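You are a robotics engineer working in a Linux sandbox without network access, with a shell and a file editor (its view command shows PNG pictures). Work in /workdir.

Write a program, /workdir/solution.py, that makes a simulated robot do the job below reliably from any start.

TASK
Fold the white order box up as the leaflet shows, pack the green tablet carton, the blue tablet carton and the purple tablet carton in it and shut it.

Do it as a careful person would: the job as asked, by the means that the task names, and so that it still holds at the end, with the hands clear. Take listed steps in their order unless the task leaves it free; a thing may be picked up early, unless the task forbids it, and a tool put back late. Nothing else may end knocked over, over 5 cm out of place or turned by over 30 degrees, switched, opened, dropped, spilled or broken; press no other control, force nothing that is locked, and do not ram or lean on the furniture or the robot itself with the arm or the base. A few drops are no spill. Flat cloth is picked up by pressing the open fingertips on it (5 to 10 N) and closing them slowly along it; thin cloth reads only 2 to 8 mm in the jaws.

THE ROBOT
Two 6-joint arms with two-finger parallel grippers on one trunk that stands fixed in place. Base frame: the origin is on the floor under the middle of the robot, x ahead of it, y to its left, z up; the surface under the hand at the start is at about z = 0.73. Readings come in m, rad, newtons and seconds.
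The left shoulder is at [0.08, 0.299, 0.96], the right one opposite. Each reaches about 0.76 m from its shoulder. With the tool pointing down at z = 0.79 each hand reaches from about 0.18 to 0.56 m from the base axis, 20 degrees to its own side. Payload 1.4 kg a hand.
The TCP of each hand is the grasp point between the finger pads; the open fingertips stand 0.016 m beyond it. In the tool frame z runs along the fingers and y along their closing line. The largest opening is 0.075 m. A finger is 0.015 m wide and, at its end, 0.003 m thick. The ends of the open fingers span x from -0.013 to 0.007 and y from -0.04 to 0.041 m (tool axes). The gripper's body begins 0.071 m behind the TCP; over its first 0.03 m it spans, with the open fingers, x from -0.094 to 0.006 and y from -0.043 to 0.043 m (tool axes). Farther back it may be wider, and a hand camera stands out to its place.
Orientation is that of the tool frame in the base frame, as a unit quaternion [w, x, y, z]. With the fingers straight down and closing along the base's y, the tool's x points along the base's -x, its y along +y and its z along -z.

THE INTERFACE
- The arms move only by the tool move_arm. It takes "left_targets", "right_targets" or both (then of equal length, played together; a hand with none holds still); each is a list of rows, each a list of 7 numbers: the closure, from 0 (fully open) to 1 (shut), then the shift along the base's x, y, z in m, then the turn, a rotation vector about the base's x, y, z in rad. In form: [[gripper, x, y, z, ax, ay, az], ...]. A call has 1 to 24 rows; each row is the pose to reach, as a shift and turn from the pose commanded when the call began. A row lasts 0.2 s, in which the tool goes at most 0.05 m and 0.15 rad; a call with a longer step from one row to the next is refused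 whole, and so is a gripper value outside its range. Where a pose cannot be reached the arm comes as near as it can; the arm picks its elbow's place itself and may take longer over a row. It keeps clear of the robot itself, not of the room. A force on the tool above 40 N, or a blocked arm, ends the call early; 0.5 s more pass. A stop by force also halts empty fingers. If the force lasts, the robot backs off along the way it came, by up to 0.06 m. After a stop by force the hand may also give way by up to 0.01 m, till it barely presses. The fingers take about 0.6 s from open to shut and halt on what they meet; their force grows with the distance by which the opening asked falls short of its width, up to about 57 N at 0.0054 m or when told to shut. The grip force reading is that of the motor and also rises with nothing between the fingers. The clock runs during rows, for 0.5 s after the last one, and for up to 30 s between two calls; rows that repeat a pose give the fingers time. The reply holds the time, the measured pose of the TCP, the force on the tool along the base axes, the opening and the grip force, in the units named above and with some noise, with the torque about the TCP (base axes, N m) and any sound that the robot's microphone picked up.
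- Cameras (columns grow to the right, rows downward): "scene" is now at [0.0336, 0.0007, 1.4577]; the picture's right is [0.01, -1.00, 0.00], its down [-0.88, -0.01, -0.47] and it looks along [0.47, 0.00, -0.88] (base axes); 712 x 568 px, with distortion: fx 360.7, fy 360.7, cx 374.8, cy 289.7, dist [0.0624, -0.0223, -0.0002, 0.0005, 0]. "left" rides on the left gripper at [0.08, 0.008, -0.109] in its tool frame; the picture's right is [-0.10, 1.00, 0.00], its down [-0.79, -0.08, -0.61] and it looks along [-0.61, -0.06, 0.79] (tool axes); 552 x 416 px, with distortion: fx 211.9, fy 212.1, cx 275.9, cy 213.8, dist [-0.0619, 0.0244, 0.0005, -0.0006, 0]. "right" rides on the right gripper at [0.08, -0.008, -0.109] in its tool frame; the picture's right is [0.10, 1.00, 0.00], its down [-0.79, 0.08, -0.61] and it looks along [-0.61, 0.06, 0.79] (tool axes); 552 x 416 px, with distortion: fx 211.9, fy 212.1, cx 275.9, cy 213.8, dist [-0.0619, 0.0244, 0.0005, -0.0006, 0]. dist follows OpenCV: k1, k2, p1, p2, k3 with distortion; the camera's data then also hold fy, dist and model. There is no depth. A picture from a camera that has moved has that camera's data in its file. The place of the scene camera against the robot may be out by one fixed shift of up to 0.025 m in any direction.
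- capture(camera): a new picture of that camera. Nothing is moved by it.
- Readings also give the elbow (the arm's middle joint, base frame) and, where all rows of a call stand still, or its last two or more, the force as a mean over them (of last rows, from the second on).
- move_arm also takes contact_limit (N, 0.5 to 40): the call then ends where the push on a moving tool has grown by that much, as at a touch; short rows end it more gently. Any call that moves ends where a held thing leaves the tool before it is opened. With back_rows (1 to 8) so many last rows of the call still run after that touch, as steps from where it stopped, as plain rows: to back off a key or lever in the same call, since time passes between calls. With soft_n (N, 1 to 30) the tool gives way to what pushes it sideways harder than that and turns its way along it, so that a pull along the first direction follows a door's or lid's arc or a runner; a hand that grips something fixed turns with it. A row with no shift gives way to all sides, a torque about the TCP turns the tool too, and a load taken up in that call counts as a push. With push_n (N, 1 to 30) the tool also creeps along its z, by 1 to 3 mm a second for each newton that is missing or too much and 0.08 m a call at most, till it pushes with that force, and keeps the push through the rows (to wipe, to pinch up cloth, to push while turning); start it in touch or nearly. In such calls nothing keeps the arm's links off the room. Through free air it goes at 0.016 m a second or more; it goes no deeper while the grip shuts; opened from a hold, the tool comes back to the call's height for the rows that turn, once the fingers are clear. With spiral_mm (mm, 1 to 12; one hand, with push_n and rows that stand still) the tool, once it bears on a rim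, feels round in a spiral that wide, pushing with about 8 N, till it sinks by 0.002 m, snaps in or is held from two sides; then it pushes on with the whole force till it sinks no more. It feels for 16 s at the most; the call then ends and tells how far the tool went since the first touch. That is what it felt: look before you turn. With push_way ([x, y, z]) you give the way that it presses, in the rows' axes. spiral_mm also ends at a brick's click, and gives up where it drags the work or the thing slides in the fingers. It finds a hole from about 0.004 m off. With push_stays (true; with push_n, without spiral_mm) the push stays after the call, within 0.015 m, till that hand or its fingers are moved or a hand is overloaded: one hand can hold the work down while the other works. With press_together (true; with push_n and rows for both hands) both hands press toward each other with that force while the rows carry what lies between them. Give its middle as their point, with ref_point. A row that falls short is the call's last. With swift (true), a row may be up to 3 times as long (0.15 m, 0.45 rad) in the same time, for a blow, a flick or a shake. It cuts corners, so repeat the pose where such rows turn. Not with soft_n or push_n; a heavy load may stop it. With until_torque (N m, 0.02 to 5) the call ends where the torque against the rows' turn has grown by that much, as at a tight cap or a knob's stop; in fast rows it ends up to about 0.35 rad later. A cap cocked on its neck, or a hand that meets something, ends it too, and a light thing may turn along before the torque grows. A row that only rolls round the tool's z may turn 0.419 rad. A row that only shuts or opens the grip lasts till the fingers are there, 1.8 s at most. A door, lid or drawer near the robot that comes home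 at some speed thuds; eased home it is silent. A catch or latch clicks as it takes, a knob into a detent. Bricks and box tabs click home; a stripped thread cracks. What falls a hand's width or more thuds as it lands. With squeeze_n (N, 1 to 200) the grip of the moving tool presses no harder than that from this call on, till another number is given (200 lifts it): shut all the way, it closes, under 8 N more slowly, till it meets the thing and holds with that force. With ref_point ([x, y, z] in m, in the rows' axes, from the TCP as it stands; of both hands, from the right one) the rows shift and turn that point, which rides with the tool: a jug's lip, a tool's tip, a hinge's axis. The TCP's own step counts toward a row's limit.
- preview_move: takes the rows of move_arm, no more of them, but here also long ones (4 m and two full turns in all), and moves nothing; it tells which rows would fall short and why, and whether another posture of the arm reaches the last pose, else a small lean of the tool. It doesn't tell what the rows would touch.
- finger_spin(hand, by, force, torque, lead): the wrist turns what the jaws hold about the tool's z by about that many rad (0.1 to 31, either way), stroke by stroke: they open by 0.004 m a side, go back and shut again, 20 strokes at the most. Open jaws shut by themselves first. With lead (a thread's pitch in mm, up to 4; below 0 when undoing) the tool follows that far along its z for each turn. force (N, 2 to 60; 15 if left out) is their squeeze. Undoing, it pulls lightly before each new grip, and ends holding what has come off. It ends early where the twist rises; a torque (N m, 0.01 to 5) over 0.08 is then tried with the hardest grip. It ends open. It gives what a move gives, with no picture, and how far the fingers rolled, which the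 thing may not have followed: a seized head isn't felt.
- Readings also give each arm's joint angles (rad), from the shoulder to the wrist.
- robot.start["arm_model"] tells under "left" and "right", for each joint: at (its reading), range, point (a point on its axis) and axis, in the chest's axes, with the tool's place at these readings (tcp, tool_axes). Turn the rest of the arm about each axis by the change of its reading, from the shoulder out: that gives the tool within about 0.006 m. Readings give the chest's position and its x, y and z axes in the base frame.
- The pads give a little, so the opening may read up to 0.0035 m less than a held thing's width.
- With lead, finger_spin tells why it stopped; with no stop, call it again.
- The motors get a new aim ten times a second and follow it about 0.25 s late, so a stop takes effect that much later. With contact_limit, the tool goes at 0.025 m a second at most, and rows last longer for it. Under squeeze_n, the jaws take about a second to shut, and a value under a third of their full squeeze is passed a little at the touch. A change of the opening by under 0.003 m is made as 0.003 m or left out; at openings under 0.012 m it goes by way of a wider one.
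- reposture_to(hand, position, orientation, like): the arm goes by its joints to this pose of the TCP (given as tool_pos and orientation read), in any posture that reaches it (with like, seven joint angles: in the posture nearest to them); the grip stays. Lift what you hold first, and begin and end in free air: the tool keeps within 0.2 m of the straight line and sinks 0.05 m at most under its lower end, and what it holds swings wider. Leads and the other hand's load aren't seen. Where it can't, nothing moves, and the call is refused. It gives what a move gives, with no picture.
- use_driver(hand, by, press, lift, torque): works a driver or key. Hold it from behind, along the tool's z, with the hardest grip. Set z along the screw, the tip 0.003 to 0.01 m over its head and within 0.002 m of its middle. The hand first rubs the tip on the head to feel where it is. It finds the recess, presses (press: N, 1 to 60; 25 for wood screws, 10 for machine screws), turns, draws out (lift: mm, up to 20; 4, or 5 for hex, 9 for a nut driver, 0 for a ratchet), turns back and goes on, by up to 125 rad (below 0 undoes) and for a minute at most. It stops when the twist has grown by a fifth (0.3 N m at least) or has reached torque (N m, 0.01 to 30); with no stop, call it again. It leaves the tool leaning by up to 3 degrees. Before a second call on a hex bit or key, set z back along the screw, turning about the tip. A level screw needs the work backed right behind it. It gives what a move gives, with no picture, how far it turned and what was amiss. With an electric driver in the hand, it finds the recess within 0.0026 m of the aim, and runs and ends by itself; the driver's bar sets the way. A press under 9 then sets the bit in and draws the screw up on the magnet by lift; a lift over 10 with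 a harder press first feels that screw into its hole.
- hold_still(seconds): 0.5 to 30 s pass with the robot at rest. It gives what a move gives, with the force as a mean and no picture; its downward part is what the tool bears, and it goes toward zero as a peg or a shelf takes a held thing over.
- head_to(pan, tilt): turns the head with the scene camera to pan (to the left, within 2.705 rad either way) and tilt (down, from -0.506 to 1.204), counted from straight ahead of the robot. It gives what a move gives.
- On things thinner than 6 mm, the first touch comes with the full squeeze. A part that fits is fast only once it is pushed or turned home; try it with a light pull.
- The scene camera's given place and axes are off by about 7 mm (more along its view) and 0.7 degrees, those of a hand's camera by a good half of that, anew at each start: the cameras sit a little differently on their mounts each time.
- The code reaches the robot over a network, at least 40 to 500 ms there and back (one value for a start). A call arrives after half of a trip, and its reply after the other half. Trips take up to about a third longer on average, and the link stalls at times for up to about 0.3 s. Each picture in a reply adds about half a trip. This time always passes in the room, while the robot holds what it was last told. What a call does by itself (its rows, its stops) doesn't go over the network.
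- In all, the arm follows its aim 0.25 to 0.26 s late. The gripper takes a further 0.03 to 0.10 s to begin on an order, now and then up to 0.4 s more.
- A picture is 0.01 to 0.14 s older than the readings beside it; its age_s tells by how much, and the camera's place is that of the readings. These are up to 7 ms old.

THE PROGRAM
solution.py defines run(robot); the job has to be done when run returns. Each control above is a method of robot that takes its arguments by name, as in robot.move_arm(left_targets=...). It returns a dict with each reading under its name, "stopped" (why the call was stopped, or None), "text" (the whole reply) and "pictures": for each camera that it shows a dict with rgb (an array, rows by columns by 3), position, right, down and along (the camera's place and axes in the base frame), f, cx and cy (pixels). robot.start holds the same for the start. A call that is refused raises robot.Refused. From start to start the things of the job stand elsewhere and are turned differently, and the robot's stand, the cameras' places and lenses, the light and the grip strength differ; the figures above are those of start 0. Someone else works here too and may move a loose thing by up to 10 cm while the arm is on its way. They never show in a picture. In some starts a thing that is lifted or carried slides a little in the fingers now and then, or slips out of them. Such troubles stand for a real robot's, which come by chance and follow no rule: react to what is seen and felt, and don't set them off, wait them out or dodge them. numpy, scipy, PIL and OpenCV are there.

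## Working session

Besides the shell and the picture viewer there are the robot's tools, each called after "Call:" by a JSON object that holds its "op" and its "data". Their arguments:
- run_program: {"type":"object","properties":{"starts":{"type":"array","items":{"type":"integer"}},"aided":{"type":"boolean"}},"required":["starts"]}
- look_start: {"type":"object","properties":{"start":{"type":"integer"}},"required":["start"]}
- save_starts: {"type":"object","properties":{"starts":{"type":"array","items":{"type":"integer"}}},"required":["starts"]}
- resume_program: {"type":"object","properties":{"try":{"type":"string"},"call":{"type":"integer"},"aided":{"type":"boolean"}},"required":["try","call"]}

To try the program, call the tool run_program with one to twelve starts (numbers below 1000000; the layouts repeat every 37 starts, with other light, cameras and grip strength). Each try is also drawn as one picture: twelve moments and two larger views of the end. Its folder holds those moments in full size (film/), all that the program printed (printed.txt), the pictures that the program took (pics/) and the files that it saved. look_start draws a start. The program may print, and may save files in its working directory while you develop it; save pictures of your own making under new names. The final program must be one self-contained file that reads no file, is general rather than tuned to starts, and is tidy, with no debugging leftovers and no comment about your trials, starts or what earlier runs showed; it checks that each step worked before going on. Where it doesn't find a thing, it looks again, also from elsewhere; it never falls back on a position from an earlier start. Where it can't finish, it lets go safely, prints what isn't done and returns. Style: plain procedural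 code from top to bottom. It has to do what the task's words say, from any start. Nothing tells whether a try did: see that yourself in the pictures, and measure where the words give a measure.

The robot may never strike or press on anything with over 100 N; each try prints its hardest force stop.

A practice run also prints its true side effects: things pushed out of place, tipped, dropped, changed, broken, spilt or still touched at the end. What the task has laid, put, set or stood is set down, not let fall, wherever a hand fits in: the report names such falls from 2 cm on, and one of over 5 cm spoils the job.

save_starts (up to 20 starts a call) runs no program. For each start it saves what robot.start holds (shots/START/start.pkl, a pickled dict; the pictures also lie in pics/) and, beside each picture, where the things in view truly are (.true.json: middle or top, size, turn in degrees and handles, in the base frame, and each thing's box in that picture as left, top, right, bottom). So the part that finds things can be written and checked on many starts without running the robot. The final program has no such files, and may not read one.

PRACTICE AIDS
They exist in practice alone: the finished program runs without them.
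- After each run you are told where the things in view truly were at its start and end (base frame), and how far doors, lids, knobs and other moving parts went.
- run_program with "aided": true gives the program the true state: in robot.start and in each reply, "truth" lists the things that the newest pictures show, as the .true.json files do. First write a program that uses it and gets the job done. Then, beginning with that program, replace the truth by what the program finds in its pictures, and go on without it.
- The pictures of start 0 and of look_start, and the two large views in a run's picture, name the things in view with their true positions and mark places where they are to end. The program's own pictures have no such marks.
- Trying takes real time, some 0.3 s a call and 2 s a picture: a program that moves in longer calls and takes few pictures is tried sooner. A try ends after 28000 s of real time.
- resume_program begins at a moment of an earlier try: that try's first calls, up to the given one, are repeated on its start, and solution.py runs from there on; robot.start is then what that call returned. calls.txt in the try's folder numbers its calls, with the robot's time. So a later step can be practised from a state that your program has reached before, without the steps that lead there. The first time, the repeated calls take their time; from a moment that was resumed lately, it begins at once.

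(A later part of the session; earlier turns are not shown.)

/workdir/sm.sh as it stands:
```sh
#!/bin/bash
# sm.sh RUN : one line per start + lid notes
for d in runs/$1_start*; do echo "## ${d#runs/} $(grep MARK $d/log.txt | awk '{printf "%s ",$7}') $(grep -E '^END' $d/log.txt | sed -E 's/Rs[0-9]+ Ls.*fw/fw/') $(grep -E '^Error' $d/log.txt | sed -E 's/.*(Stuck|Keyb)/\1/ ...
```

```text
truly, at the start (base frame, m): white order box middle [0.354, 0.06, 0.731], turned -82.0 degrees; green tablet carton middle [0.279, 0.286, 0.738], turned 71.0 degrees; white order box inside top [0.356, 0.06, 0.733], turned -82.0 degrees; blue tablet carton middle [0.449, 0.258, 0.738], turned 170.0 degrees; purple tablet carton middle [0.396, -0.168, 0.738], turned 154.0 degrees; white order box right front ear middle [0.292, -0.057, 0.731], turned to -0.0 degrees (shut 90.0, open 0.0); white order box wall top middle [0.254, 0.045, 0.731], turned to -0.0 degrees (shut 90.0, open 0.0); white order box front wall middle [0.278, 0.049, 0.731], turned to -0.0 degrees (shut 90.0, open 0.0); white order box inner wall middle [0.231, 0.042, 0.731], turned to 0.0 degrees (shut 90.0, open 0.0); white order box right side middle [0.37, -0.046, 0.731], turned to 0.0 degrees (shut 90.0, open 0.0); white order box right back ear middle [0.446, -0.035, 0.731], turned to 0.0 degrees (shut 90.0, open 0.0); white order box back wall middle [0.431, 0.071, 0.731], turned to -0.0 degrees (shut 90.0, open 0.0); white order box left front ear middle [0.261, 0.154, 0.731], turned to -0.0 degrees (shut 90.0, open 0.0); white order box left side middle [0.339, 0.166, 0.731], turned to 0.0 degrees (shut 90.0, open 0.0); white order box left back ear middle [0.415, 0.177, 0.731], turned to 0.0 degrees (shut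 90.0, open 0.0); white order box right lid wing middle [0.518, -0.014, 0.731], turned to 0.0 degrees (shut 90.0, open 0.0)
truly, at the end (base frame, m): white order box middle [0.403, 0.137, 0.731], turned 6.0 degrees; green tablet carton middle [0.404, 0.14, 0.741], turned 96.0 degrees; white order box inside top [0.403, 0.139, 0.733], turned 6.0 degrees; blue tablet carton middle [0.453, 0.145, 0.741], turned -84.0 degrees; purple tablet carton middle [0.354, 0.138, 0.741], turned 94.0 degrees; grooved post middle [0.343, -0.486, 0.794], turned -90.0 degrees; grooved post middle [0.343, -0.43, 0.794], turned -90.0 degrees; grooved post middle [0.343, -0.374, 0.794], turned -90.0 degrees; peg board middle [0.343, -0.43, 0.744], turned -90.0 degrees; battery middle [0.453, -0.485, 0.755], turned -90.0 degrees; battery middle [0.453, -0.423, 0.755], turned -90.0 degrees
truly, parts that move: white order box right front ear turns from 90 (shut) to 0 (open) degrees: -0 at the start, -17.3 to 172 on the way, 89.5 at the end; white order box wall top turns from 90 (shut) to 0 (open) degrees: -0 at the start, -0 to 98.6 on the way, 91.9 at the end; white order box front wall turns from 90 (shut) to 0 (open) degrees: -0 at the start, -0.2 to 90.7 on the way, 89.3 at the end; white order box inner wall turns from 90 (shut) to 0 (open) degrees: 0 at the start, -2.8 to 111.6 on the way, 88.3 at the end; white order box right side turns from 90 (shut) to 0 (open) degrees: 0 at the start, 0 to 142 on the way, 89.8 at the end; white order box right back ear turns from 90 (shut) to 0 (open) degrees: 0 at the start, -17.2 to 172 on the way, 87.9 at the end; white order box back wall turns from 90 (shut) to 0 (open) degrees: -0 at the start, -0.3 to 90.8 on the way, 87 at the end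; white order box left front ear turns from 90 (shut) to 0 (open) degrees: -0 at the start, -27.9 to 170.8 on the way, 89.5 at the end

start 117: the program ran to its end; ended at 1196 s after 694 calls; force stops 0; side effects: none; picture: runs/078_start117/film.png
truly, at the start (base frame, m): white order box middle [0.363, 0.019, 0.731], turned -96.0 degrees; green tablet carton middle [0.338, 0.226, 0.738], turned 70.0 degrees; white order box inside top [0.364, 0.019, 0.733], turned -96.0 degrees; blue tablet carton middle [0.451, 0.222, 0.738], turned -106.0 degrees; purple tablet carton middle [0.403, -0.184, 0.738], turned 39.0 degrees; white order box left front ear middle [0.295, 0.133, 0.731], turned to -0.0 degrees (shut 90.0, open 0.0); white order box left side middle [0.373, 0.125, 0.731], turned to 0.0 degrees (shut 90.0, open 0.0); white order box left back ear middle [0.449, 0.118, 0.731], turned to 0.0 degrees (shut 90.0, open 0.0); white order box right front ear middle [0.274, -0.08, 0.731], turned to -0.0 degrees (shut 90.0, open 0.0); white order box right side middle [0.352, -0.088, 0.731], turned to 0.0 degrees (shut 90.0, open 0.0); white order box front wall middle [0.286, 0.026, 0.731], turned to -0.0 degrees (shut 90.0, open 0.0); white order box wall top middle [0.262, 0.029, 0.731], turned to -0.0 degrees (shut 90.0, open 0.0); white order box inner wall middle [0.239, 0.031, 0.731], turned to 0.0 degrees (shut 90.0, open 0.0); white order box left lid wing middle [0.523, 0.1, 0.731], turned to 0.0 degrees (shut 90.0, open 0.0); white order box right back ear middle [0.429, -0.095, 0.731], turned to 0.0 degrees (shut 90.0, open 0.0); white order box back wall middle [0.44, 0.011, 0.731], turned to -0.0 degrees (shut 90.0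, open 0.0)
truly, at the end (base frame, m): white order box middle [0.408, 0.096, 0.731], turned 14.0 degrees; green tablet carton middle [0.404, 0.105, 0.741], turned 103.0 degrees; white order box inside top [0.408, 0.098, 0.733], turned 14.0 degrees; blue tablet carton middle [0.453, 0.115, 0.741], turned 105.0 degrees; purple tablet carton middle [0.356, 0.088, 0.741], turned -76.0 degrees; grooved post middle [0.393, -0.486, 0.794], turned -90.0 degrees; grooved post middle [0.393, -0.43, 0.794], turned -90.0 degrees; grooved post middle [0.393, -0.374, 0.794], turned -90.0 degrees; peg board middle [0.393, -0.43, 0.744], turned -90.0 degrees; battery middle [0.503, -0.485, 0.755], turned -90.0 degrees; battery middle [0.503, -0.423, 0.755], turned -90.0 degrees
truly, parts that move: white order box left front ear turns from 90 (shut) to 0 (open) degrees: -0 at the start, -27.9 to 172 on the way, 89.5 at the end; white order box left side turns from 90 (shut) to 0 (open) degrees: 0 at the start, 0 to 146.3 on the way, 89.8 at the end; white order box left back ear turns from 90 (shut) to 0 (open) degrees: 0 at the start, -27.9 to 171.4 on the way, 94.2 at the end; white order box right front ear turns from 90 (shut) to 0 (open) degrees: -0 at the start, -23.6 to 165.9 on the way, 89.5 at the end; white order box right side turns from 90 (shut) to 0 (open) degrees: 0 at the start, 0 to 144.4 on the way, 90.7 at the end; white order box front wall turns from 90 (shut) to 0 (open) degrees: -0 at the start, -0.3 to 90.7 on the way, 89.4 at the end; white order box wall top turns from 90 (shut) to 0 (open) degrees: -0 at the start, -0 to 98.3 on the way, 88.9 at the end; white order box inner wall turns from 90 (shut) to 0 (open) degrees: 0 at the start, -2.1 to 111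 on the way, 91.7 at the end

start 118: the program ran to its end; ended at 1276 s after 741 calls; force stops 0; side effects: none; picture: runs/078_start118/film.png
truly, at the start (base frame, m): white order box middle [0.4, -0.059, 0.731], turned -88.0 degrees; green tablet carton middle [0.267, 0.171, 0.738], turned 113.0 degrees; white order box inside top [0.402, -0.059, 0.733], turned -88.0 degrees; blue tablet carton middle [0.428, 0.13, 0.738], turned 142.0 degrees; purple tablet carton middle [0.371, -0.259, 0.738], turned 173.0 degrees; white order box left front ear middle [0.318, 0.046, 0.732], turned to -0.0 degrees (shut 90.0, open 0.0); white order box left side middle [0.396, 0.048, 0.731], turned to -0.0 degrees (shut 90.0, open 0.0); white order box left back ear middle [0.473, 0.051, 0.731], turned to 0.0 degrees (shut 90.0, open 0.0); white order box front wall middle [0.323, -0.061, 0.731], turned to -0.0 degrees (shut 90.0, open 0.0); white order box wall top middle [0.299, -0.062, 0.731], turned to -0.0 degrees (shut 90.0, open 0.0); white order box inner wall middle [0.275, -0.063, 0.731], turned to -0.0 degrees (shut 90.0, open 0.0); white order box right front ear middle [0.324, -0.168, 0.731], turned to -0.0 degrees (shut 90.0, open 0.0); white order box back wall middle [0.477, -0.056, 0.731], turned to -0.0 degrees (shut 90.0, open 0.0); white order box right side middle [0.403, -0.166, 0.731], turned to -0.0 degrees (shut 90.0, open 0.0); white order box left lid wing middle [0.548, 0.043, 0.732], turned to 0.0 degrees (shut 90.0, open 0.0); white order box right back ear middle [0.48, -0.163, 0.731], turned to 0.0 degrees (shut 90.0, open 0.0)
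truly, at the end (base frame, m): white order box middle [0.364, -0.029, 0.731], turned 180.0 degrees; green tablet carton middle [0.367, -0.033, 0.741], turned -91.0 degrees; white order box inside top [0.364, -0.03, 0.733], turned 180.0 degrees; blue tablet carton middle [0.323, -0.033, 0.741], turned 86.0 degrees; purple tablet carton middle [0.418, -0.037, 0.741], turned -91.0 degrees; grooved post middle [0.393, -0.53, 0.794], turned -90.0 degrees; grooved post middle [0.393, -0.474, 0.794], turned -90.0 degrees; grooved post middle [0.393, -0.586, 0.794], turned -90.0 degrees; peg board middle [0.393, -0.53, 0.744], turned -90.0 degrees; battery middle [0.503, -0.523, 0.755], turned -90.0 degrees; battery middle [0.503, -0.585, 0.755], turned -90.0 degrees
truly, parts that move: white order box left front ear turns from 90 (shut) to 0 (open) degrees: -0 at the start, -21.2 to 159 on the way, 89.5 at the end; white order box left side turns from 90 (shut) to 0 (open) degrees: -0 at the start, -0 to 143.5 on the way, 89.7 at the end; white order box left back ear turns from 90 (shut) to 0 (open) degrees: 0 at the start, -21.2 to 166 on the way, 89.3 at the end; white order box front wall turns from 90 (shut) to 0 (open) degrees: -0 at the start, -0.3 to 90.4 on the way, 89.3 at the end; white order box wall top turns from 90 (shut) to 0 (open) degrees: -0 at the start, -0.1 to 100.8 on the way, 88.1 at the end; white order box inner wall turns from 90 (shut) to 0 (open) degrees: -0 at the start, -2.7 to 110 on the way, 91.9 at the end; white order box right front ear turns from 90 (shut) to 0 (open) degrees: -0 at the start, -17.4 to 172 on the way, 89.5 at the end; white order box back wall turns from 90 (shut) to 0 (open) degrees: -0 at the start, -0.3 to 90.7 on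 the way, 87 at the end

start 120: the program ran to its end; ended at 1252 s after 741 calls; force stops 0; side effects: none; picture: runs/078_start120/film.png
truly, at the start (base frame, m): white order box middle [0.435, -0.032, 0.731], turned -105.0 degrees; green tablet carton middle [0.646, 0.105, 0.738], turned 33.0 degrees; white order box inside top [0.437, -0.033, 0.733], turned -105.0 degrees; blue tablet carton middle [0.543, 0.142, 0.738], turned 168.0 degrees; purple tablet carton middle [0.471, -0.395, 0.738], turned -82.0 degrees; white order box right side middle [0.407, -0.136, 0.731], turned to 0.0 degrees (shut 90.0, open 0.0); white order box right front ear middle [0.331, -0.115, 0.731], turned to -0.0 degrees (shut 90.0, open 0.0); white order box left front ear middle [0.387, 0.092, 0.731], turned to -0.0 degrees (shut 90.0, open 0.0); white order box right back ear middle [0.481, -0.155, 0.731], turned to 0.0 degrees (shut 90.0, open 0.0); white order box inner wall middle [0.315, 0.001, 0.731], turned to -0.0 degrees (shut 90.0, open 0.0); white order box wall top middle [0.338, -0.006, 0.731], turned to -0.0 degrees (shut 90.0, open 0.0); white order box front wall middle [0.361, -0.012, 0.731], turned to -0.0 degrees (shut 90.0, open 0.0); white order box left side middle [0.464, 0.071, 0.731], turned to 0.0 degrees (shut 90.0, open 0.0); white order box back wall middle [0.51, -0.052, 0.731], turned to -0.0 degrees (shut 90.0, open 0.0); white order box right lid wing middle [0.556, -0.165, 0.731], turned to 0.0 degrees (shut 90.0, open 0.0); white order box lid middle [0.579, -0.071, 0.731], turned to -0.0 degrees (shut 90.0, open 0.0)
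truly, at the end (base frame, m): white order box middle [0.361, -0.077, 0.731], turned -175.0 degrees; green tablet carton middle [0.363, -0.081, 0.741], turned -82.0 degrees; white order box inside top [0.361, -0.078, 0.733], turned -175.0 degrees; blue tablet carton middle [0.413, -0.083, 0.741], turned -85.0 degrees; purple tablet carton middle [0.313, -0.08, 0.741], turned -86.0 degrees; grooved post middle [0.493, -0.524, 0.794], turned -90.0 degrees; grooved post middle [0.493, -0.58, 0.794], turned -90.0 degrees; grooved post middle [0.493, -0.636, 0.794], turned -90.0 degrees
truly, parts that move: white order box right side turns from 90 (shut) to 0 (open) degrees: 0 at the start, 0 to 144.5 on the way, 89.8 at the end; white order box right front ear turns from 90 (shut) to 0 (open) degrees: -0 at the start, -24 to 172 on the way, 89.5 at the end; white order box left front ear turns from 90 (shut) to 0 (open) degrees: -0 at the start, -23.4 to 172 on the way, 89.5 at the end; white order box right back ear turns from 90 (shut) to 0 (open) degrees: 0 at the start, -24 to 172 on the way, 89.3 at the end; white order box inner wall turns from 90 (shut) to 0 (open) degrees: -0 at the start, -3.7 to 109.5 on the way, 96.2 at the end; white order box wall top turns from 90 (shut) to 0 (open) degrees: -0 at the start, -0.1 to 94.9 on the way, 82.7 at the end; white order box front wall turns from 90 (shut) to 0 (open) degrees: -0 at the start, -0.8 to 89.9 on the way, 89.3 at the end; white order box left side turns from 90 (shut) to 0 (open) degrees: 0 at the start, 0 to 144.3 on the way, 90.2 at the end

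start 121: the program ran to its end; ended at 1341 s after 806 calls; force stops 0; side effects: none; picture: runs/078_start121/film.png
truly, at the start (base frame, m): white order box middle [0.471, -0.092, 0.731], turned 96.0 degrees; green tablet carton middle [0.333, 0.162, 0.738], turned -123.0 degrees; white order box inside top [0.469, -0.092, 0.733], turned 96.0 degrees; blue tablet carton middle [0.219, 0.185, 0.738], turned 126.0 degrees; purple tablet carton middle [0.344, -0.271, 0.738], turned -149.0 degrees; white order box left lid wing middle [0.331, -0.205, 0.731], turned to 0.0 degrees (shut 90.0, open 0.0); white order box left back ear middle [0.407, -0.206, 0.731], turned to 0.0 degrees (shut 90.0, open 0.0); white order box lid middle [0.323, -0.108, 0.731], turned to -0.0 degrees (shut 90.0, open 0.0); white order box back wall middle [0.394, -0.1, 0.731], turned to -0.0 degrees (shut 90.0, open 0.0); white order box lid flap middle [0.256, -0.116, 0.731], turned to 0.0 degrees (shut 90.0, open 0.0); white order box left side middle [0.483, -0.198, 0.731], turned to 0.0 degrees (shut 90.0, open 0.0); white order box right back ear middle [0.383, 0.006, 0.731], turned to 0.0 degrees (shut 90.0, open 0.0); white order box right side middle [0.459, 0.015, 0.731], turned to 0.0 degrees (shut 90.0, open 0.0); white order box right lid wing middle [0.309, -0.012, 0.731], turned to 0.0 degrees (shut 90.0, open 0.0); white order box left front ear middle [0.561, -0.189, 0.731], turned to -0.0 degrees (shut 90.0, open 0.0); white order box right front ear middle [0.537, 0.024, 0.731], turned to -0.0 degrees (shut 90.0, open 0.0)
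truly, at the end (base frame, m): white order box middle [0.358, 0.006, 0.731], turned 2.0 degrees; green tablet carton middle [0.361, 0.015, 0.741], turned -87.0 degrees; white order box inside top [0.358, 0.008, 0.733], turned 2.0 degrees; blue tablet carton middle [0.405, 0.009, 0.741], turned -89.0 degrees; purple tablet carton middle [0.309, 0.005, 0.741], turned -88.0 degrees; grooved post middle [0.343, -0.53, 0.794], turned -90.0 degrees; grooved post middle [0.343, -0.474, 0.794], turned -90.0 degrees; grooved post middle [0.343, -0.586, 0.794], turned -90.0 degrees; peg board middle [0.343, -0.53, 0.744], turned -90.0 degrees; battery middle [0.453, -0.523, 0.755], turned -90.0 degrees; battery middle [0.453, -0.585, 0.755], turned -90.0 degrees
truly, parts that move: white order box left lid wing turns from 90 (shut) to 0 (open) degrees: 0 at the start, 0 to 170.2 on the way, 89.9 at the end; white order box left back ear turns from 90 (shut) to 0 (open) degrees: 0 at the start, -22.5 to 172 on the way, 89.3 at the end; white order box lid turns from 90 (shut) to 0 (open) degrees: -0 at the start, -6.4 to 95.7 on the way, 95.7 at the end; white order box back wall turns from 90 (shut) to 0 (open) degrees: -0 at the start, -0.4 to 90.7 on the way, 87.3 at the end; white order box lid flap turns from 90 (shut) to 0 (open) degrees: 0 at the start, 0 to 100.8 on the way, 81.8 at the end; white order box left side turns from 90 (shut) to 0 (open) degrees: 0 at the start, 0 to 144 on the way, 89.7 at the end; white order box right back ear turns from 90 (shut) to 0 (open) degrees: 0 at the start, -23.8 to 172 on the way, 90 at the end; white order box right side turns from 90 (shut) to 0 (open) degrees: 0 at the start, 0 to 144.4 on the way, 90.7 at the end

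start 123: the program ran to its end; ended at 1201 s after 697 calls; force stops 0; side effects: av board was pushed out of place; picture: runs/078_start123/film.png
truly, at the start (base frame, m): white order box middle [0.389, 0.05, 0.731], turned -115.0 degrees; green tablet carton middle [0.354, 0.259, 0.738], turned 77.0 degrees; white order box inside top [0.39, 0.049, 0.733], turned -115.0 degrees; blue tablet carton middle [0.561, 0.239, 0.738], turned 109.0 degrees; purple tablet carton middle [0.525, -0.199, 0.738], turned -86.0 degrees; white order box left front ear middle [0.363, 0.18, 0.731], turned to -0.0 degrees (shut 90.0, open 0.0); white order box left side middle [0.435, 0.147, 0.731], turned to 0.0 degrees (shut 90.0, open 0.0); white order box right side middle [0.343, -0.047, 0.731], turned to 0.0 degrees (shut 90.0, open 0.0); white order box inner wall middle [0.276, 0.103, 0.731], turned to -0.0 degrees (shut 90.0, open 0.0); white order box wall top middle [0.297, 0.093, 0.731], turned to -0.0 degrees (shut 90.0, open 0.0); white order box front wall middle [0.319, 0.083, 0.731], turned to -0.0 degrees (shut 90.0, open 0.0); white order box right front ear middle [0.272, -0.013, 0.731], turned to -0.0 degrees (shut 90.0, open 0.0); white order box right back ear middle [0.412, -0.079, 0.731], turned to 0.0 degrees (shut 90.0, open 0.0); white order box left back ear middle [0.504, 0.114, 0.731], turned to 0.0 degrees (shut 90.0, open 0.0); white order box right lid wing middle [0.485, -0.102, 0.731], turned to 0.0 degrees (shut 90.0, open 0.0); white order box back wall middle [0.459, 0.017, 0.731], turned to -0.0 degrees (shut 90.0, open 0.0)
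truly, at the end (base frame, m): white order box middle [0.433, -0.013, 0.731], turned 38.0 degrees; green tablet carton middle [0.425, -0.026, 0.741], turned -51.0 degrees; white order box inside top [0.432, -0.012, 0.733], turned 38.0 degrees; blue tablet carton middle [0.436, 0.015, 0.753], turned -54.0 degrees; purple tablet carton middle [0.587, -0.181, 0.738], turned -91.0 degrees; grooved post middle [0.275, -0.491, 0.794], turned -26.0 degrees; grooved post middle [0.33, -0.503, 0.794], turned -10.0 degrees; grooved post middle [0.385, -0.513, 0.794], turned -12.0 degrees; peg board middle [0.33, -0.502, 0.744], turned -12.0 degrees
truly, parts that move: white order box left front ear turns from 90 (shut) to 0 (open) degrees: -0 at the start, -27.3 to 165 on the way, 89.5 at the end; white order box left side turns from 90 (shut) to 0 (open) degrees: 0 at the start, 0 to 145.7 on the way, 89.6 at the end; white order box right side turns from 90 (shut) to 0 (open) degrees: 0 at the start, 0 to 144.9 on the way, 89.7 at the end; white order box inner wall turns from 90 (shut) to 0 (open) degrees: -0 at the start, -2 to 110.4 on the way, 86 at the end; white order box wall top turns from 90 (shut) to 0 (open) degrees: -0 at the start, -0 to 99.2 on the way, 93 at the end; white order box front wall turns from 90 (shut) to 0 (open) degrees: -0 at the start, -0.2 to 90.8 on the way, 89.3 at the end; white order box right front ear turns from 90 (shut) to 0 (open) degrees: -0 at the start, -24.9 to 172 on the way, 89.5 at the end; white order box right back ear turns from 90 (shut) to 0 (open) degrees: 0 at the start, -24.9 to 172 on the way, 88.8 at the end

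start 124: the program ran to its end; ended at 1299 s after 785 calls; force stops 0; side effects: none; picture: runs/078_start124/film.png
truly, at the start (base frame, m): white order box middle [0.382, 0.03, 0.731], turned 170.0 degrees; green tablet carton middle [0.351, 0.243, 0.738], turned 105.0 degrees; white order box inside top [0.381, 0.028, 0.733], turned 170.0 degrees; blue tablet carton middle [0.487, 0.235, 0.738], turned -141.0 degrees; purple tablet carton middle [0.524, -0.238, 0.738], turned -83.0 degrees; white order box right back ear middle [0.263, -0.027, 0.731], turned to 0.0 degrees (shut 90.0, open 0.0); white order box right lid wing middle [0.26, -0.103, 0.731], turned to 0.0 degrees (shut 90.0, open 0.0); white order box right front ear middle [0.29, 0.126, 0.731], turned to -0.0 degrees (shut 90.0, open 0.0); white order box right side middle [0.276, 0.048, 0.731], turned to 0.0 degrees (shut 90.0, open 0.0); white order box back wall middle [0.368, -0.046, 0.731], turned to -0.0 degrees (shut 90.0, open 0.0); white order box lid middle [0.356, -0.117, 0.731], turned to -0.0 degrees (shut 90.0, open 0.0); white order box wall top middle [0.399, 0.129, 0.731], turned to -0.0 degrees (shut 90.0, open 0.0); white order box inner wall middle [0.403, 0.153, 0.731], turned to 0.0 degrees (shut 90.0, open 0.0); white order box front wall middle [0.395, 0.106, 0.731], turned to -0.0 degrees (shut 90.0, open 0.0); white order box lid flap middle [0.344, -0.184, 0.731], turned to 0.0 degrees (shut 90.0, open 0.0); white order box left lid wing middle [0.451, -0.136, 0.731], turned to 0.0 degrees (shut 90.0, open 0.0)
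truly, at the end (base frame, m): white order box middle [0.377, 0.04, 0.731], turned 4.0 degrees; green tablet carton middle [0.377, 0.046, 0.741], turned -87.0 degrees; white order box inside top [0.377, 0.042, 0.733], turned 4.0 degrees; blue tablet carton middle [0.427, 0.05, 0.741], turned -86.0 degrees; purple tablet carton middle [0.325, 0.042, 0.741], turned 93.0 degrees; grooved post middle [0.393, -0.536, 0.794], turned -90.0 degrees; grooved post middle [0.393, -0.48, 0.794], turned -90.0 degrees; grooved post middle [0.393, -0.424, 0.794], turned -90.0 degrees; peg board middle [0.393, -0.48, 0.744], turned -90.0 degrees; battery middle [0.503, -0.535, 0.755], turned -90.0 degrees
truly, parts that move: white order box right back ear turns from 90 (shut) to 0 (open) degrees: 0 at the start, -28.4 to 169.6 on the way, 86.4 at the end; white order box right lid wing turns from 90 (shut) to 0 (open) degrees: 0 at the start, 0 to 169.6 on the way, 95.4 at the end; white order box right front ear turns from 90 (shut) to 0 (open) degrees: -0 at the start, -28.4 to 165.9 on the way, 89.5 at the end; white order box right side turns from 90 (shut) to 0 (open) degrees: 0 at the start, 0 to 146.6 on the way, 89.9 at the end; white order box back wall turns from 90 (shut) to 0 (open) degrees: -0 at the start, -0.4 to 90.7 on the way, 87.1 at the end; white order box lid turns from 90 (shut) to 0 (open) degrees: -0 at the start, -2.6 to 96.4 on the way, 95.2 at the end; white order box wall top turns from 90 (shut) to 0 (open) degrees: -0 at the start, -0 to 100.7 on the way, 91.5 at the end; white order box inner wall turns from 90 (shut) to 0 (open) degrees: 0 at the start, -2.4 to 109.8 on the way, 87.5 at the end

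start 126: the program ran to its end; ended at 2201 s after 1539 calls; force stops 1, the hardest at 40 N; side effects: order box is still touched; order box front is still touched; order box inner is still touched; picture: runs/078_start126/film.png
truly, at the start (base frame, m): white order box middle [0.378, -0.134, 0.731], turned -22.0 degrees; green tablet carton middle [0.292, 0.143, 0.738], turned 137.0 degrees; white order box inside top [0.378, -0.132, 0.733], turned -22.0 degrees; blue tablet carton middle [0.591, 0.115, 0.738], turned 101.0 degrees; purple tablet carton middle [0.437, -0.378, 0.738], turned -48.0 degrees; white order box left back ear middle [0.307, -0.023, 0.731], turned to 0.0 degrees (shut 90.0, open 0.0); white order box left lid wing middle [0.344, 0.043, 0.731], turned to 0.0 degrees (shut 90.0, open 0.0); white order box inner wall middle [0.331, -0.249, 0.731], turned to 0.0 degrees (shut 90.0, open 0.0); white order box wall top middle [0.34, -0.228, 0.731], turned to -0.0 degrees (shut 90.0, open 0.0); white order box front wall middle [0.349, -0.205, 0.731], turned to -0.0 degrees (shut 90.0, open 0.0); white order box left side middle [0.278, -0.094, 0.731], turned to 0.0 degrees (shut 90.0, open 0.0); white order box left front ear middle [0.249, -0.167, 0.731], turned to -0.0 degrees (shut 90.0, open 0.0); white order box lid middle [0.433, 0.005, 0.731], turned to -0.0 degrees (shut 90.0, open 0.0); white order box back wall middle [0.406, -0.062, 0.731], turned to -0.0 degrees (shut 90.0, open 0.0); white order box right front ear middle [0.448, -0.247, 0.731], turned to -0.0 degrees (shut 90.0, open 0.0); white order box lid flap middle [0.458, 0.068, 0.731], turned to 0.0 degrees (shut 90.0, open 0.0)
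truly, at the end (base frame, m): white order box middle [0.387, 0.014, 0.731], turned 159.0 degrees; green tablet carton middle [0.247, -0.488, 0.738], turned 90.0 degrees; white order box inside top [0.387, 0.013, 0.733], turned 159.0 degrees; blue tablet carton middle [0.591, 0.115, 0.738], turned 101.0 degrees; purple tablet carton middle [0.247, -0.583, 0.738], turned -90.0 degrees; white order box inner wall middle [0.405, 0.061, 0.756], turned to 119.7 degrees (shut 90.0, open 0.0); white order box front wall middle [0.407, 0.067, 0.752], turned to 90.6 degrees (shut 90.0, open 0.0); white order box wall top middle [0.406, 0.064, 0.774], turned to 59.6 degrees (shut 90.0, open 0.0); white order box right front ear middle [0.349, 0.086, 0.753], turned to 90.0 degrees (shut 90.0, open 0.0); white order box back wall middle [0.36, -0.058, 0.732], turned to 0.3 degrees (shut 90.0, open 0.0); white order box right back ear middle [0.308, -0.014, 0.753], turned to 86.6 degrees (shut 90.0, open 0.0); white order box left back ear middle [0.428, -0.06, 0.753], turned to 87.1 degrees (shut 90.0, open 0.0); white order box right side middle [0.306, 0.045, 0.752], turned to 87.5 degrees (shut 90.0, open 0.0); white order box left side middle [0.469, -0.017, 0.752], turned to 87.5 degrees (shut 90.0, open 0.0); white order box lid middle [0.334, -0.125, 0.732], turned to -0.3 degrees (shut 90.0, open 0.0); white order box right lid wing middle [0.243, -0.093, 0.732], turned to 0.1 degrees (shut 90.0, open 0.0)
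truly, parts that move: white order box left back ear turns from 90 (shut) to 0 (open) degrees: 0 at the start, -27.9 to 172 on the way, 87.1 at the end; white order box left lid wing turns from 90 (shut) to 0 (open) degrees: 0 at the start, 0 to 0.4 on the way, 0.2 at the end; white order box inner wall turns from 90 (shut) to 0 (open) degrees: 0 at the start, -2.4 to 123.1 on the way, 119.7 at the end; white order box wall top turns from 90 (shut) to 0 (open) degrees: -0 at the start, -7.2 to 102 on the way, 59.6 at the end; white order box front wall turns from 90 (shut) to 0 (open) degrees: -0 at the start, -0.1 to 92.7 on the way, 90.6 at the end; white order box left side turns from 90 (shut) to 0 (open) degrees: 0 at the start, 0 to 145.9 on the way, 87.5 at the end; white order box left front ear turns from 90 (shut) to 0 (open) degrees: -0 at the start, -27.9 to 172 on the way, 90 at the end; white order box lid turns from 90 (shut) to 0 (open) degrees: -0 at the start, -0.4 to 0.4 on the way, -0.3 at the end

start 128: the program ran to its end; ended at 1279 s after 786 calls; force stops 0; side effects: none; picture: runs/078_start128/film.png
truly, at the start (base frame, m): white order box middle [0.432, 0.136, 0.731], turned 111.0 degrees; green tablet carton middle [0.259, 0.222, 0.738], turned 18.0 degrees; white order box inside top [0.43, 0.135, 0.733], turned 111.0 degrees; blue tablet carton middle [0.427, 0.326, 0.738], turned -137.0 degrees; purple tablet carton middle [0.383, -0.162, 0.738], turned -89.0 degrees; white order box left lid wing middle [0.326, -0.01, 0.731], turned to 0.0 degrees (shut 90.0, open 0.0); white order box lid flap middle [0.23, 0.057, 0.731], turned to 0.0 degrees (shut 90.0, open 0.0); white order box lid middle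 [0.293, 0.081, 0.731], turned to -0.0 degrees (shut 90.0, open 0.0); white order box left back ear middle [0.399, 0.008, 0.731], turned to 0.0 degrees (shut 90.0, open 0.0); white order box back wall middle [0.36, 0.108, 0.731], turned to -0.0 degrees (shut 90.0, open 0.0); white order box right lid wing middle [0.255, 0.171, 0.731], turned to 0.0 degrees (shut 90.0, open 0.0); white order box right back ear middle [0.322, 0.207, 0.731], turned to 0.0 degrees (shut 90.0, open 0.0); white order box right side middle [0.393, 0.236, 0.731], turned to 0.0 degrees (shut 90.0, open 0.0); white order box right front ear middle [0.466, 0.264, 0.731], turned to -0.0 degrees (shut 90.0, open 0.0); white order box left side middle [0.471, 0.036, 0.731], turned to 0.0 degrees (shut 90.0, open 0.0); white order box front wall middle [0.504, 0.164, 0.731], turned to -0.0 degrees (shut 90.0, open 0.0)
truly, at the end (base frame, m): white order box middle [0.389, 0.099, 0.731], turned 5.0 degrees; green tablet carton middle [0.388, 0.102, 0.741], turned 95.0 degrees; white order box inside top [0.389, 0.101, 0.733], turned 5.0 degrees; blue tablet carton middle [0.444, 0.112, 0.741], turned -84.0 degrees; purple tablet carton middle [0.339, 0.103, 0.741], turned 95.0 degrees; grooved post middle [0.393, -0.436, 0.794], turned -90.0 degrees; grooved post middle [0.393, -0.38, 0.794], turned -90.0 degrees; grooved post middle [0.393, -0.324, 0.794], turned -90.0 degrees; peg board middle [0.393, -0.38, 0.744], turned -90.0 degrees; battery middle [0.503, -0.435, 0.755], turned -90.0 degrees
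truly, parts that move: white order box left lid wing turns from 90 (shut) to 0 (open) degrees: 0 at the start, 0 to 168.7 on the way, 90.4 at the end; white order box lid flap turns from 90 (shut) to 0 (open) degrees: 0 at the start, 0 to 113.4 on the way, 83.7 at the end; white order box lid turns from 90 (shut) to 0 (open) degrees: -0 at the start, -3.6 to 94.9 on the way, 94.5 at the end; white order box left back ear turns from 90 (shut) to 0 (open) degrees: 0 at the start, -19.7 to 172 on the way, 90.2 at the end; white order box back wall turns from 90 (shut) to 0 (open) degrees: -0 at the start, -0.6 to 90.7 on the way, 87 at the end; white order box right lid wing turns from 90 (shut) to 0 (open) degrees: 0 at the start, 0 to 172 on the way, 97.3 at the end; white order box right back ear turns from 90 (shut) to 0 (open) degrees: 0 at the start, -24.7 to 172 on the way, 90 at the end; white order box right side turns from 90 (shut) to 0 (open) degrees: 0 at the start, 0 to 144.8 on the way, 90.5 at the end
```

```bash
cd /workdir && ./sm.sh 078; cat lg.sh; ./lg.sh 078_start123 6 9 'XXXX' 6000
```

```text
## 078_start111 52 162 376 588 734 878 1131 1317 1464  END 1464.0 fw89 wt91 iw90 bw87 lid96 Rw93 Lw88 fl81 
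## 078_start112 51 88 279 449 544 654 849 1023 1175  END 1174.7 fw89 wt87 iw92 bw87 lid95 Rw90 Lw94 fl84 
## 078_start115 47 75 285 469 549 650 870 1075 1226  END 1225.6 fw89 wt82 iw97 bw87 lid95 Rw96 Lw89 fl84 
## 078_start116 48 143 336 516 593 704 896 1069 1219  END 1218.9 fw89 wt92 iw88 bw87 lid94 Rw95 Lw90 fl84 
## 078_start117 49 149 328 483 589 693 885 1046 1196  END 1195.5 fw89 wt89 iw92 bw87 lid96 Rw95 Lw89 fl81 
## 078_start118 48 243 411 567 685 783 983 1147 1276  END 1275.5 fw89 wt88 iw92 bw87 lid94 Rw90 Lw87 fl84 
## 078_start120 49 49 236 390 587 701 887 1110 1252  END 1252.0 fw89 wt83 iw96 bw87 lid94 Rw90 Lw96 fl85 
## 078_start121 45 154 318 514 649 753 1006 1221 1341  END 1340.6 fw89 wt83 iw98 bw87 lid96 Rw96 Lw90 fl82 
## 078_start123 46 148 318 497 572 696 953  END 1201.0 fw89 wt93 iw86 Rw96 Lw103 fl58 Stuck("the blue carton can't be seen")
## 078_start124 45 124 309 500 656 774 954 1165 1298  END 1298.5 fw89 wt92 iw88 bw87 lid95 Rw95 Lw89 fl84 
## 078_start126 46 118 267 410 510  END 2200.5 fw91 wt60 iw120 KeyboardInterrupt('time')
## 078_start128 49 121 301 481 551 656 876 1136 1278  END 1278.4 fw89 wt91 iw89 bw87 lid94 Rw97 Lw90 fl84 
#!/bin/bash
# lg.sh run from_mark to_mark [exclude regex] [maxchars]
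for d in $(ls -d runs/$1 2>/dev/null || ls -d runs/$1*); do echo "## $d"; awk -v a="$2" -v b="$3" 'BEGIN{on=(a<0)} {if(on)print} /^== MARK/{if($3==a)on=1; if($3==b)on=0}' $d/log.txt | grep -Ev "${4:-zzzz}" | cut -c1-130 | sed 's/ side//; s/^ *//; s/stopped in row//; s/the force on the tool passed its limit.*/FORCE/; s/the held thing left the tool/LEFT/; s/; the comman.*//; s/  */ /g; s/\. / /g; s/\.\]/]/g; s/\[ /[/g; s/-0 /0 /g; s/^look/L/; s/q0\./q/; s/tight travel/TT/; s/'"'"'//g; s/ $//' | tr '\n' '|' | head -c ${5:-4000}; echo; done
## runs/078_start123
plan green carton 16 [0.39 0.03 -322.9 ] legs 1|leg right left -1 [0.39 0.03 -322.9 ]|L 576 r q71 [-5 5 1]|grip 2.1|L 584 r q70 [-5 2 1]|way (right, 0, -1) [0.23]|carton green q81 [-4 4 1 0]|grip 38.7|carry at 66|L 598 r q74 [-5 3 1]|lowered 6|L 604 r q75 [-5 4 1]|carton green q75 [-2 4 2 3]|way (left, -50, -1) [0.25]|carton blue q82 [-6 5 0 0]|grip 38.4|carry at 66|way (right, -50, -1) [0.32]|carton blue q56 [-5 24 -180 20]|grip 0.0|way (right, -50, -1) [0.32]|carton blue q57 [2 10 3 20]|way (right, -50, -1) [0.32]|carton blue q55 [2 11 3 20]|!! 650 settle 1 (right hand): the arm was blocked (hand on something outside)|way (right, -50, 1) [0.32]|carton blue q51 [16 18 -180 20]|grip 0.0|way (right, -50, -1) [0.32]|Error take_from_memory:1789 < pack:1968 < <lambda>:1996 < keep_trying:1208 < for_each_carton:1996 < <lambda>:2113 Stuck("the blue|END 1201.0 Rs90 Ls90 Rfe90 Lfe90 Rbe89 Lbe88 fw89 wt93 iw86 Rw96 Lw103 fl58|
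```

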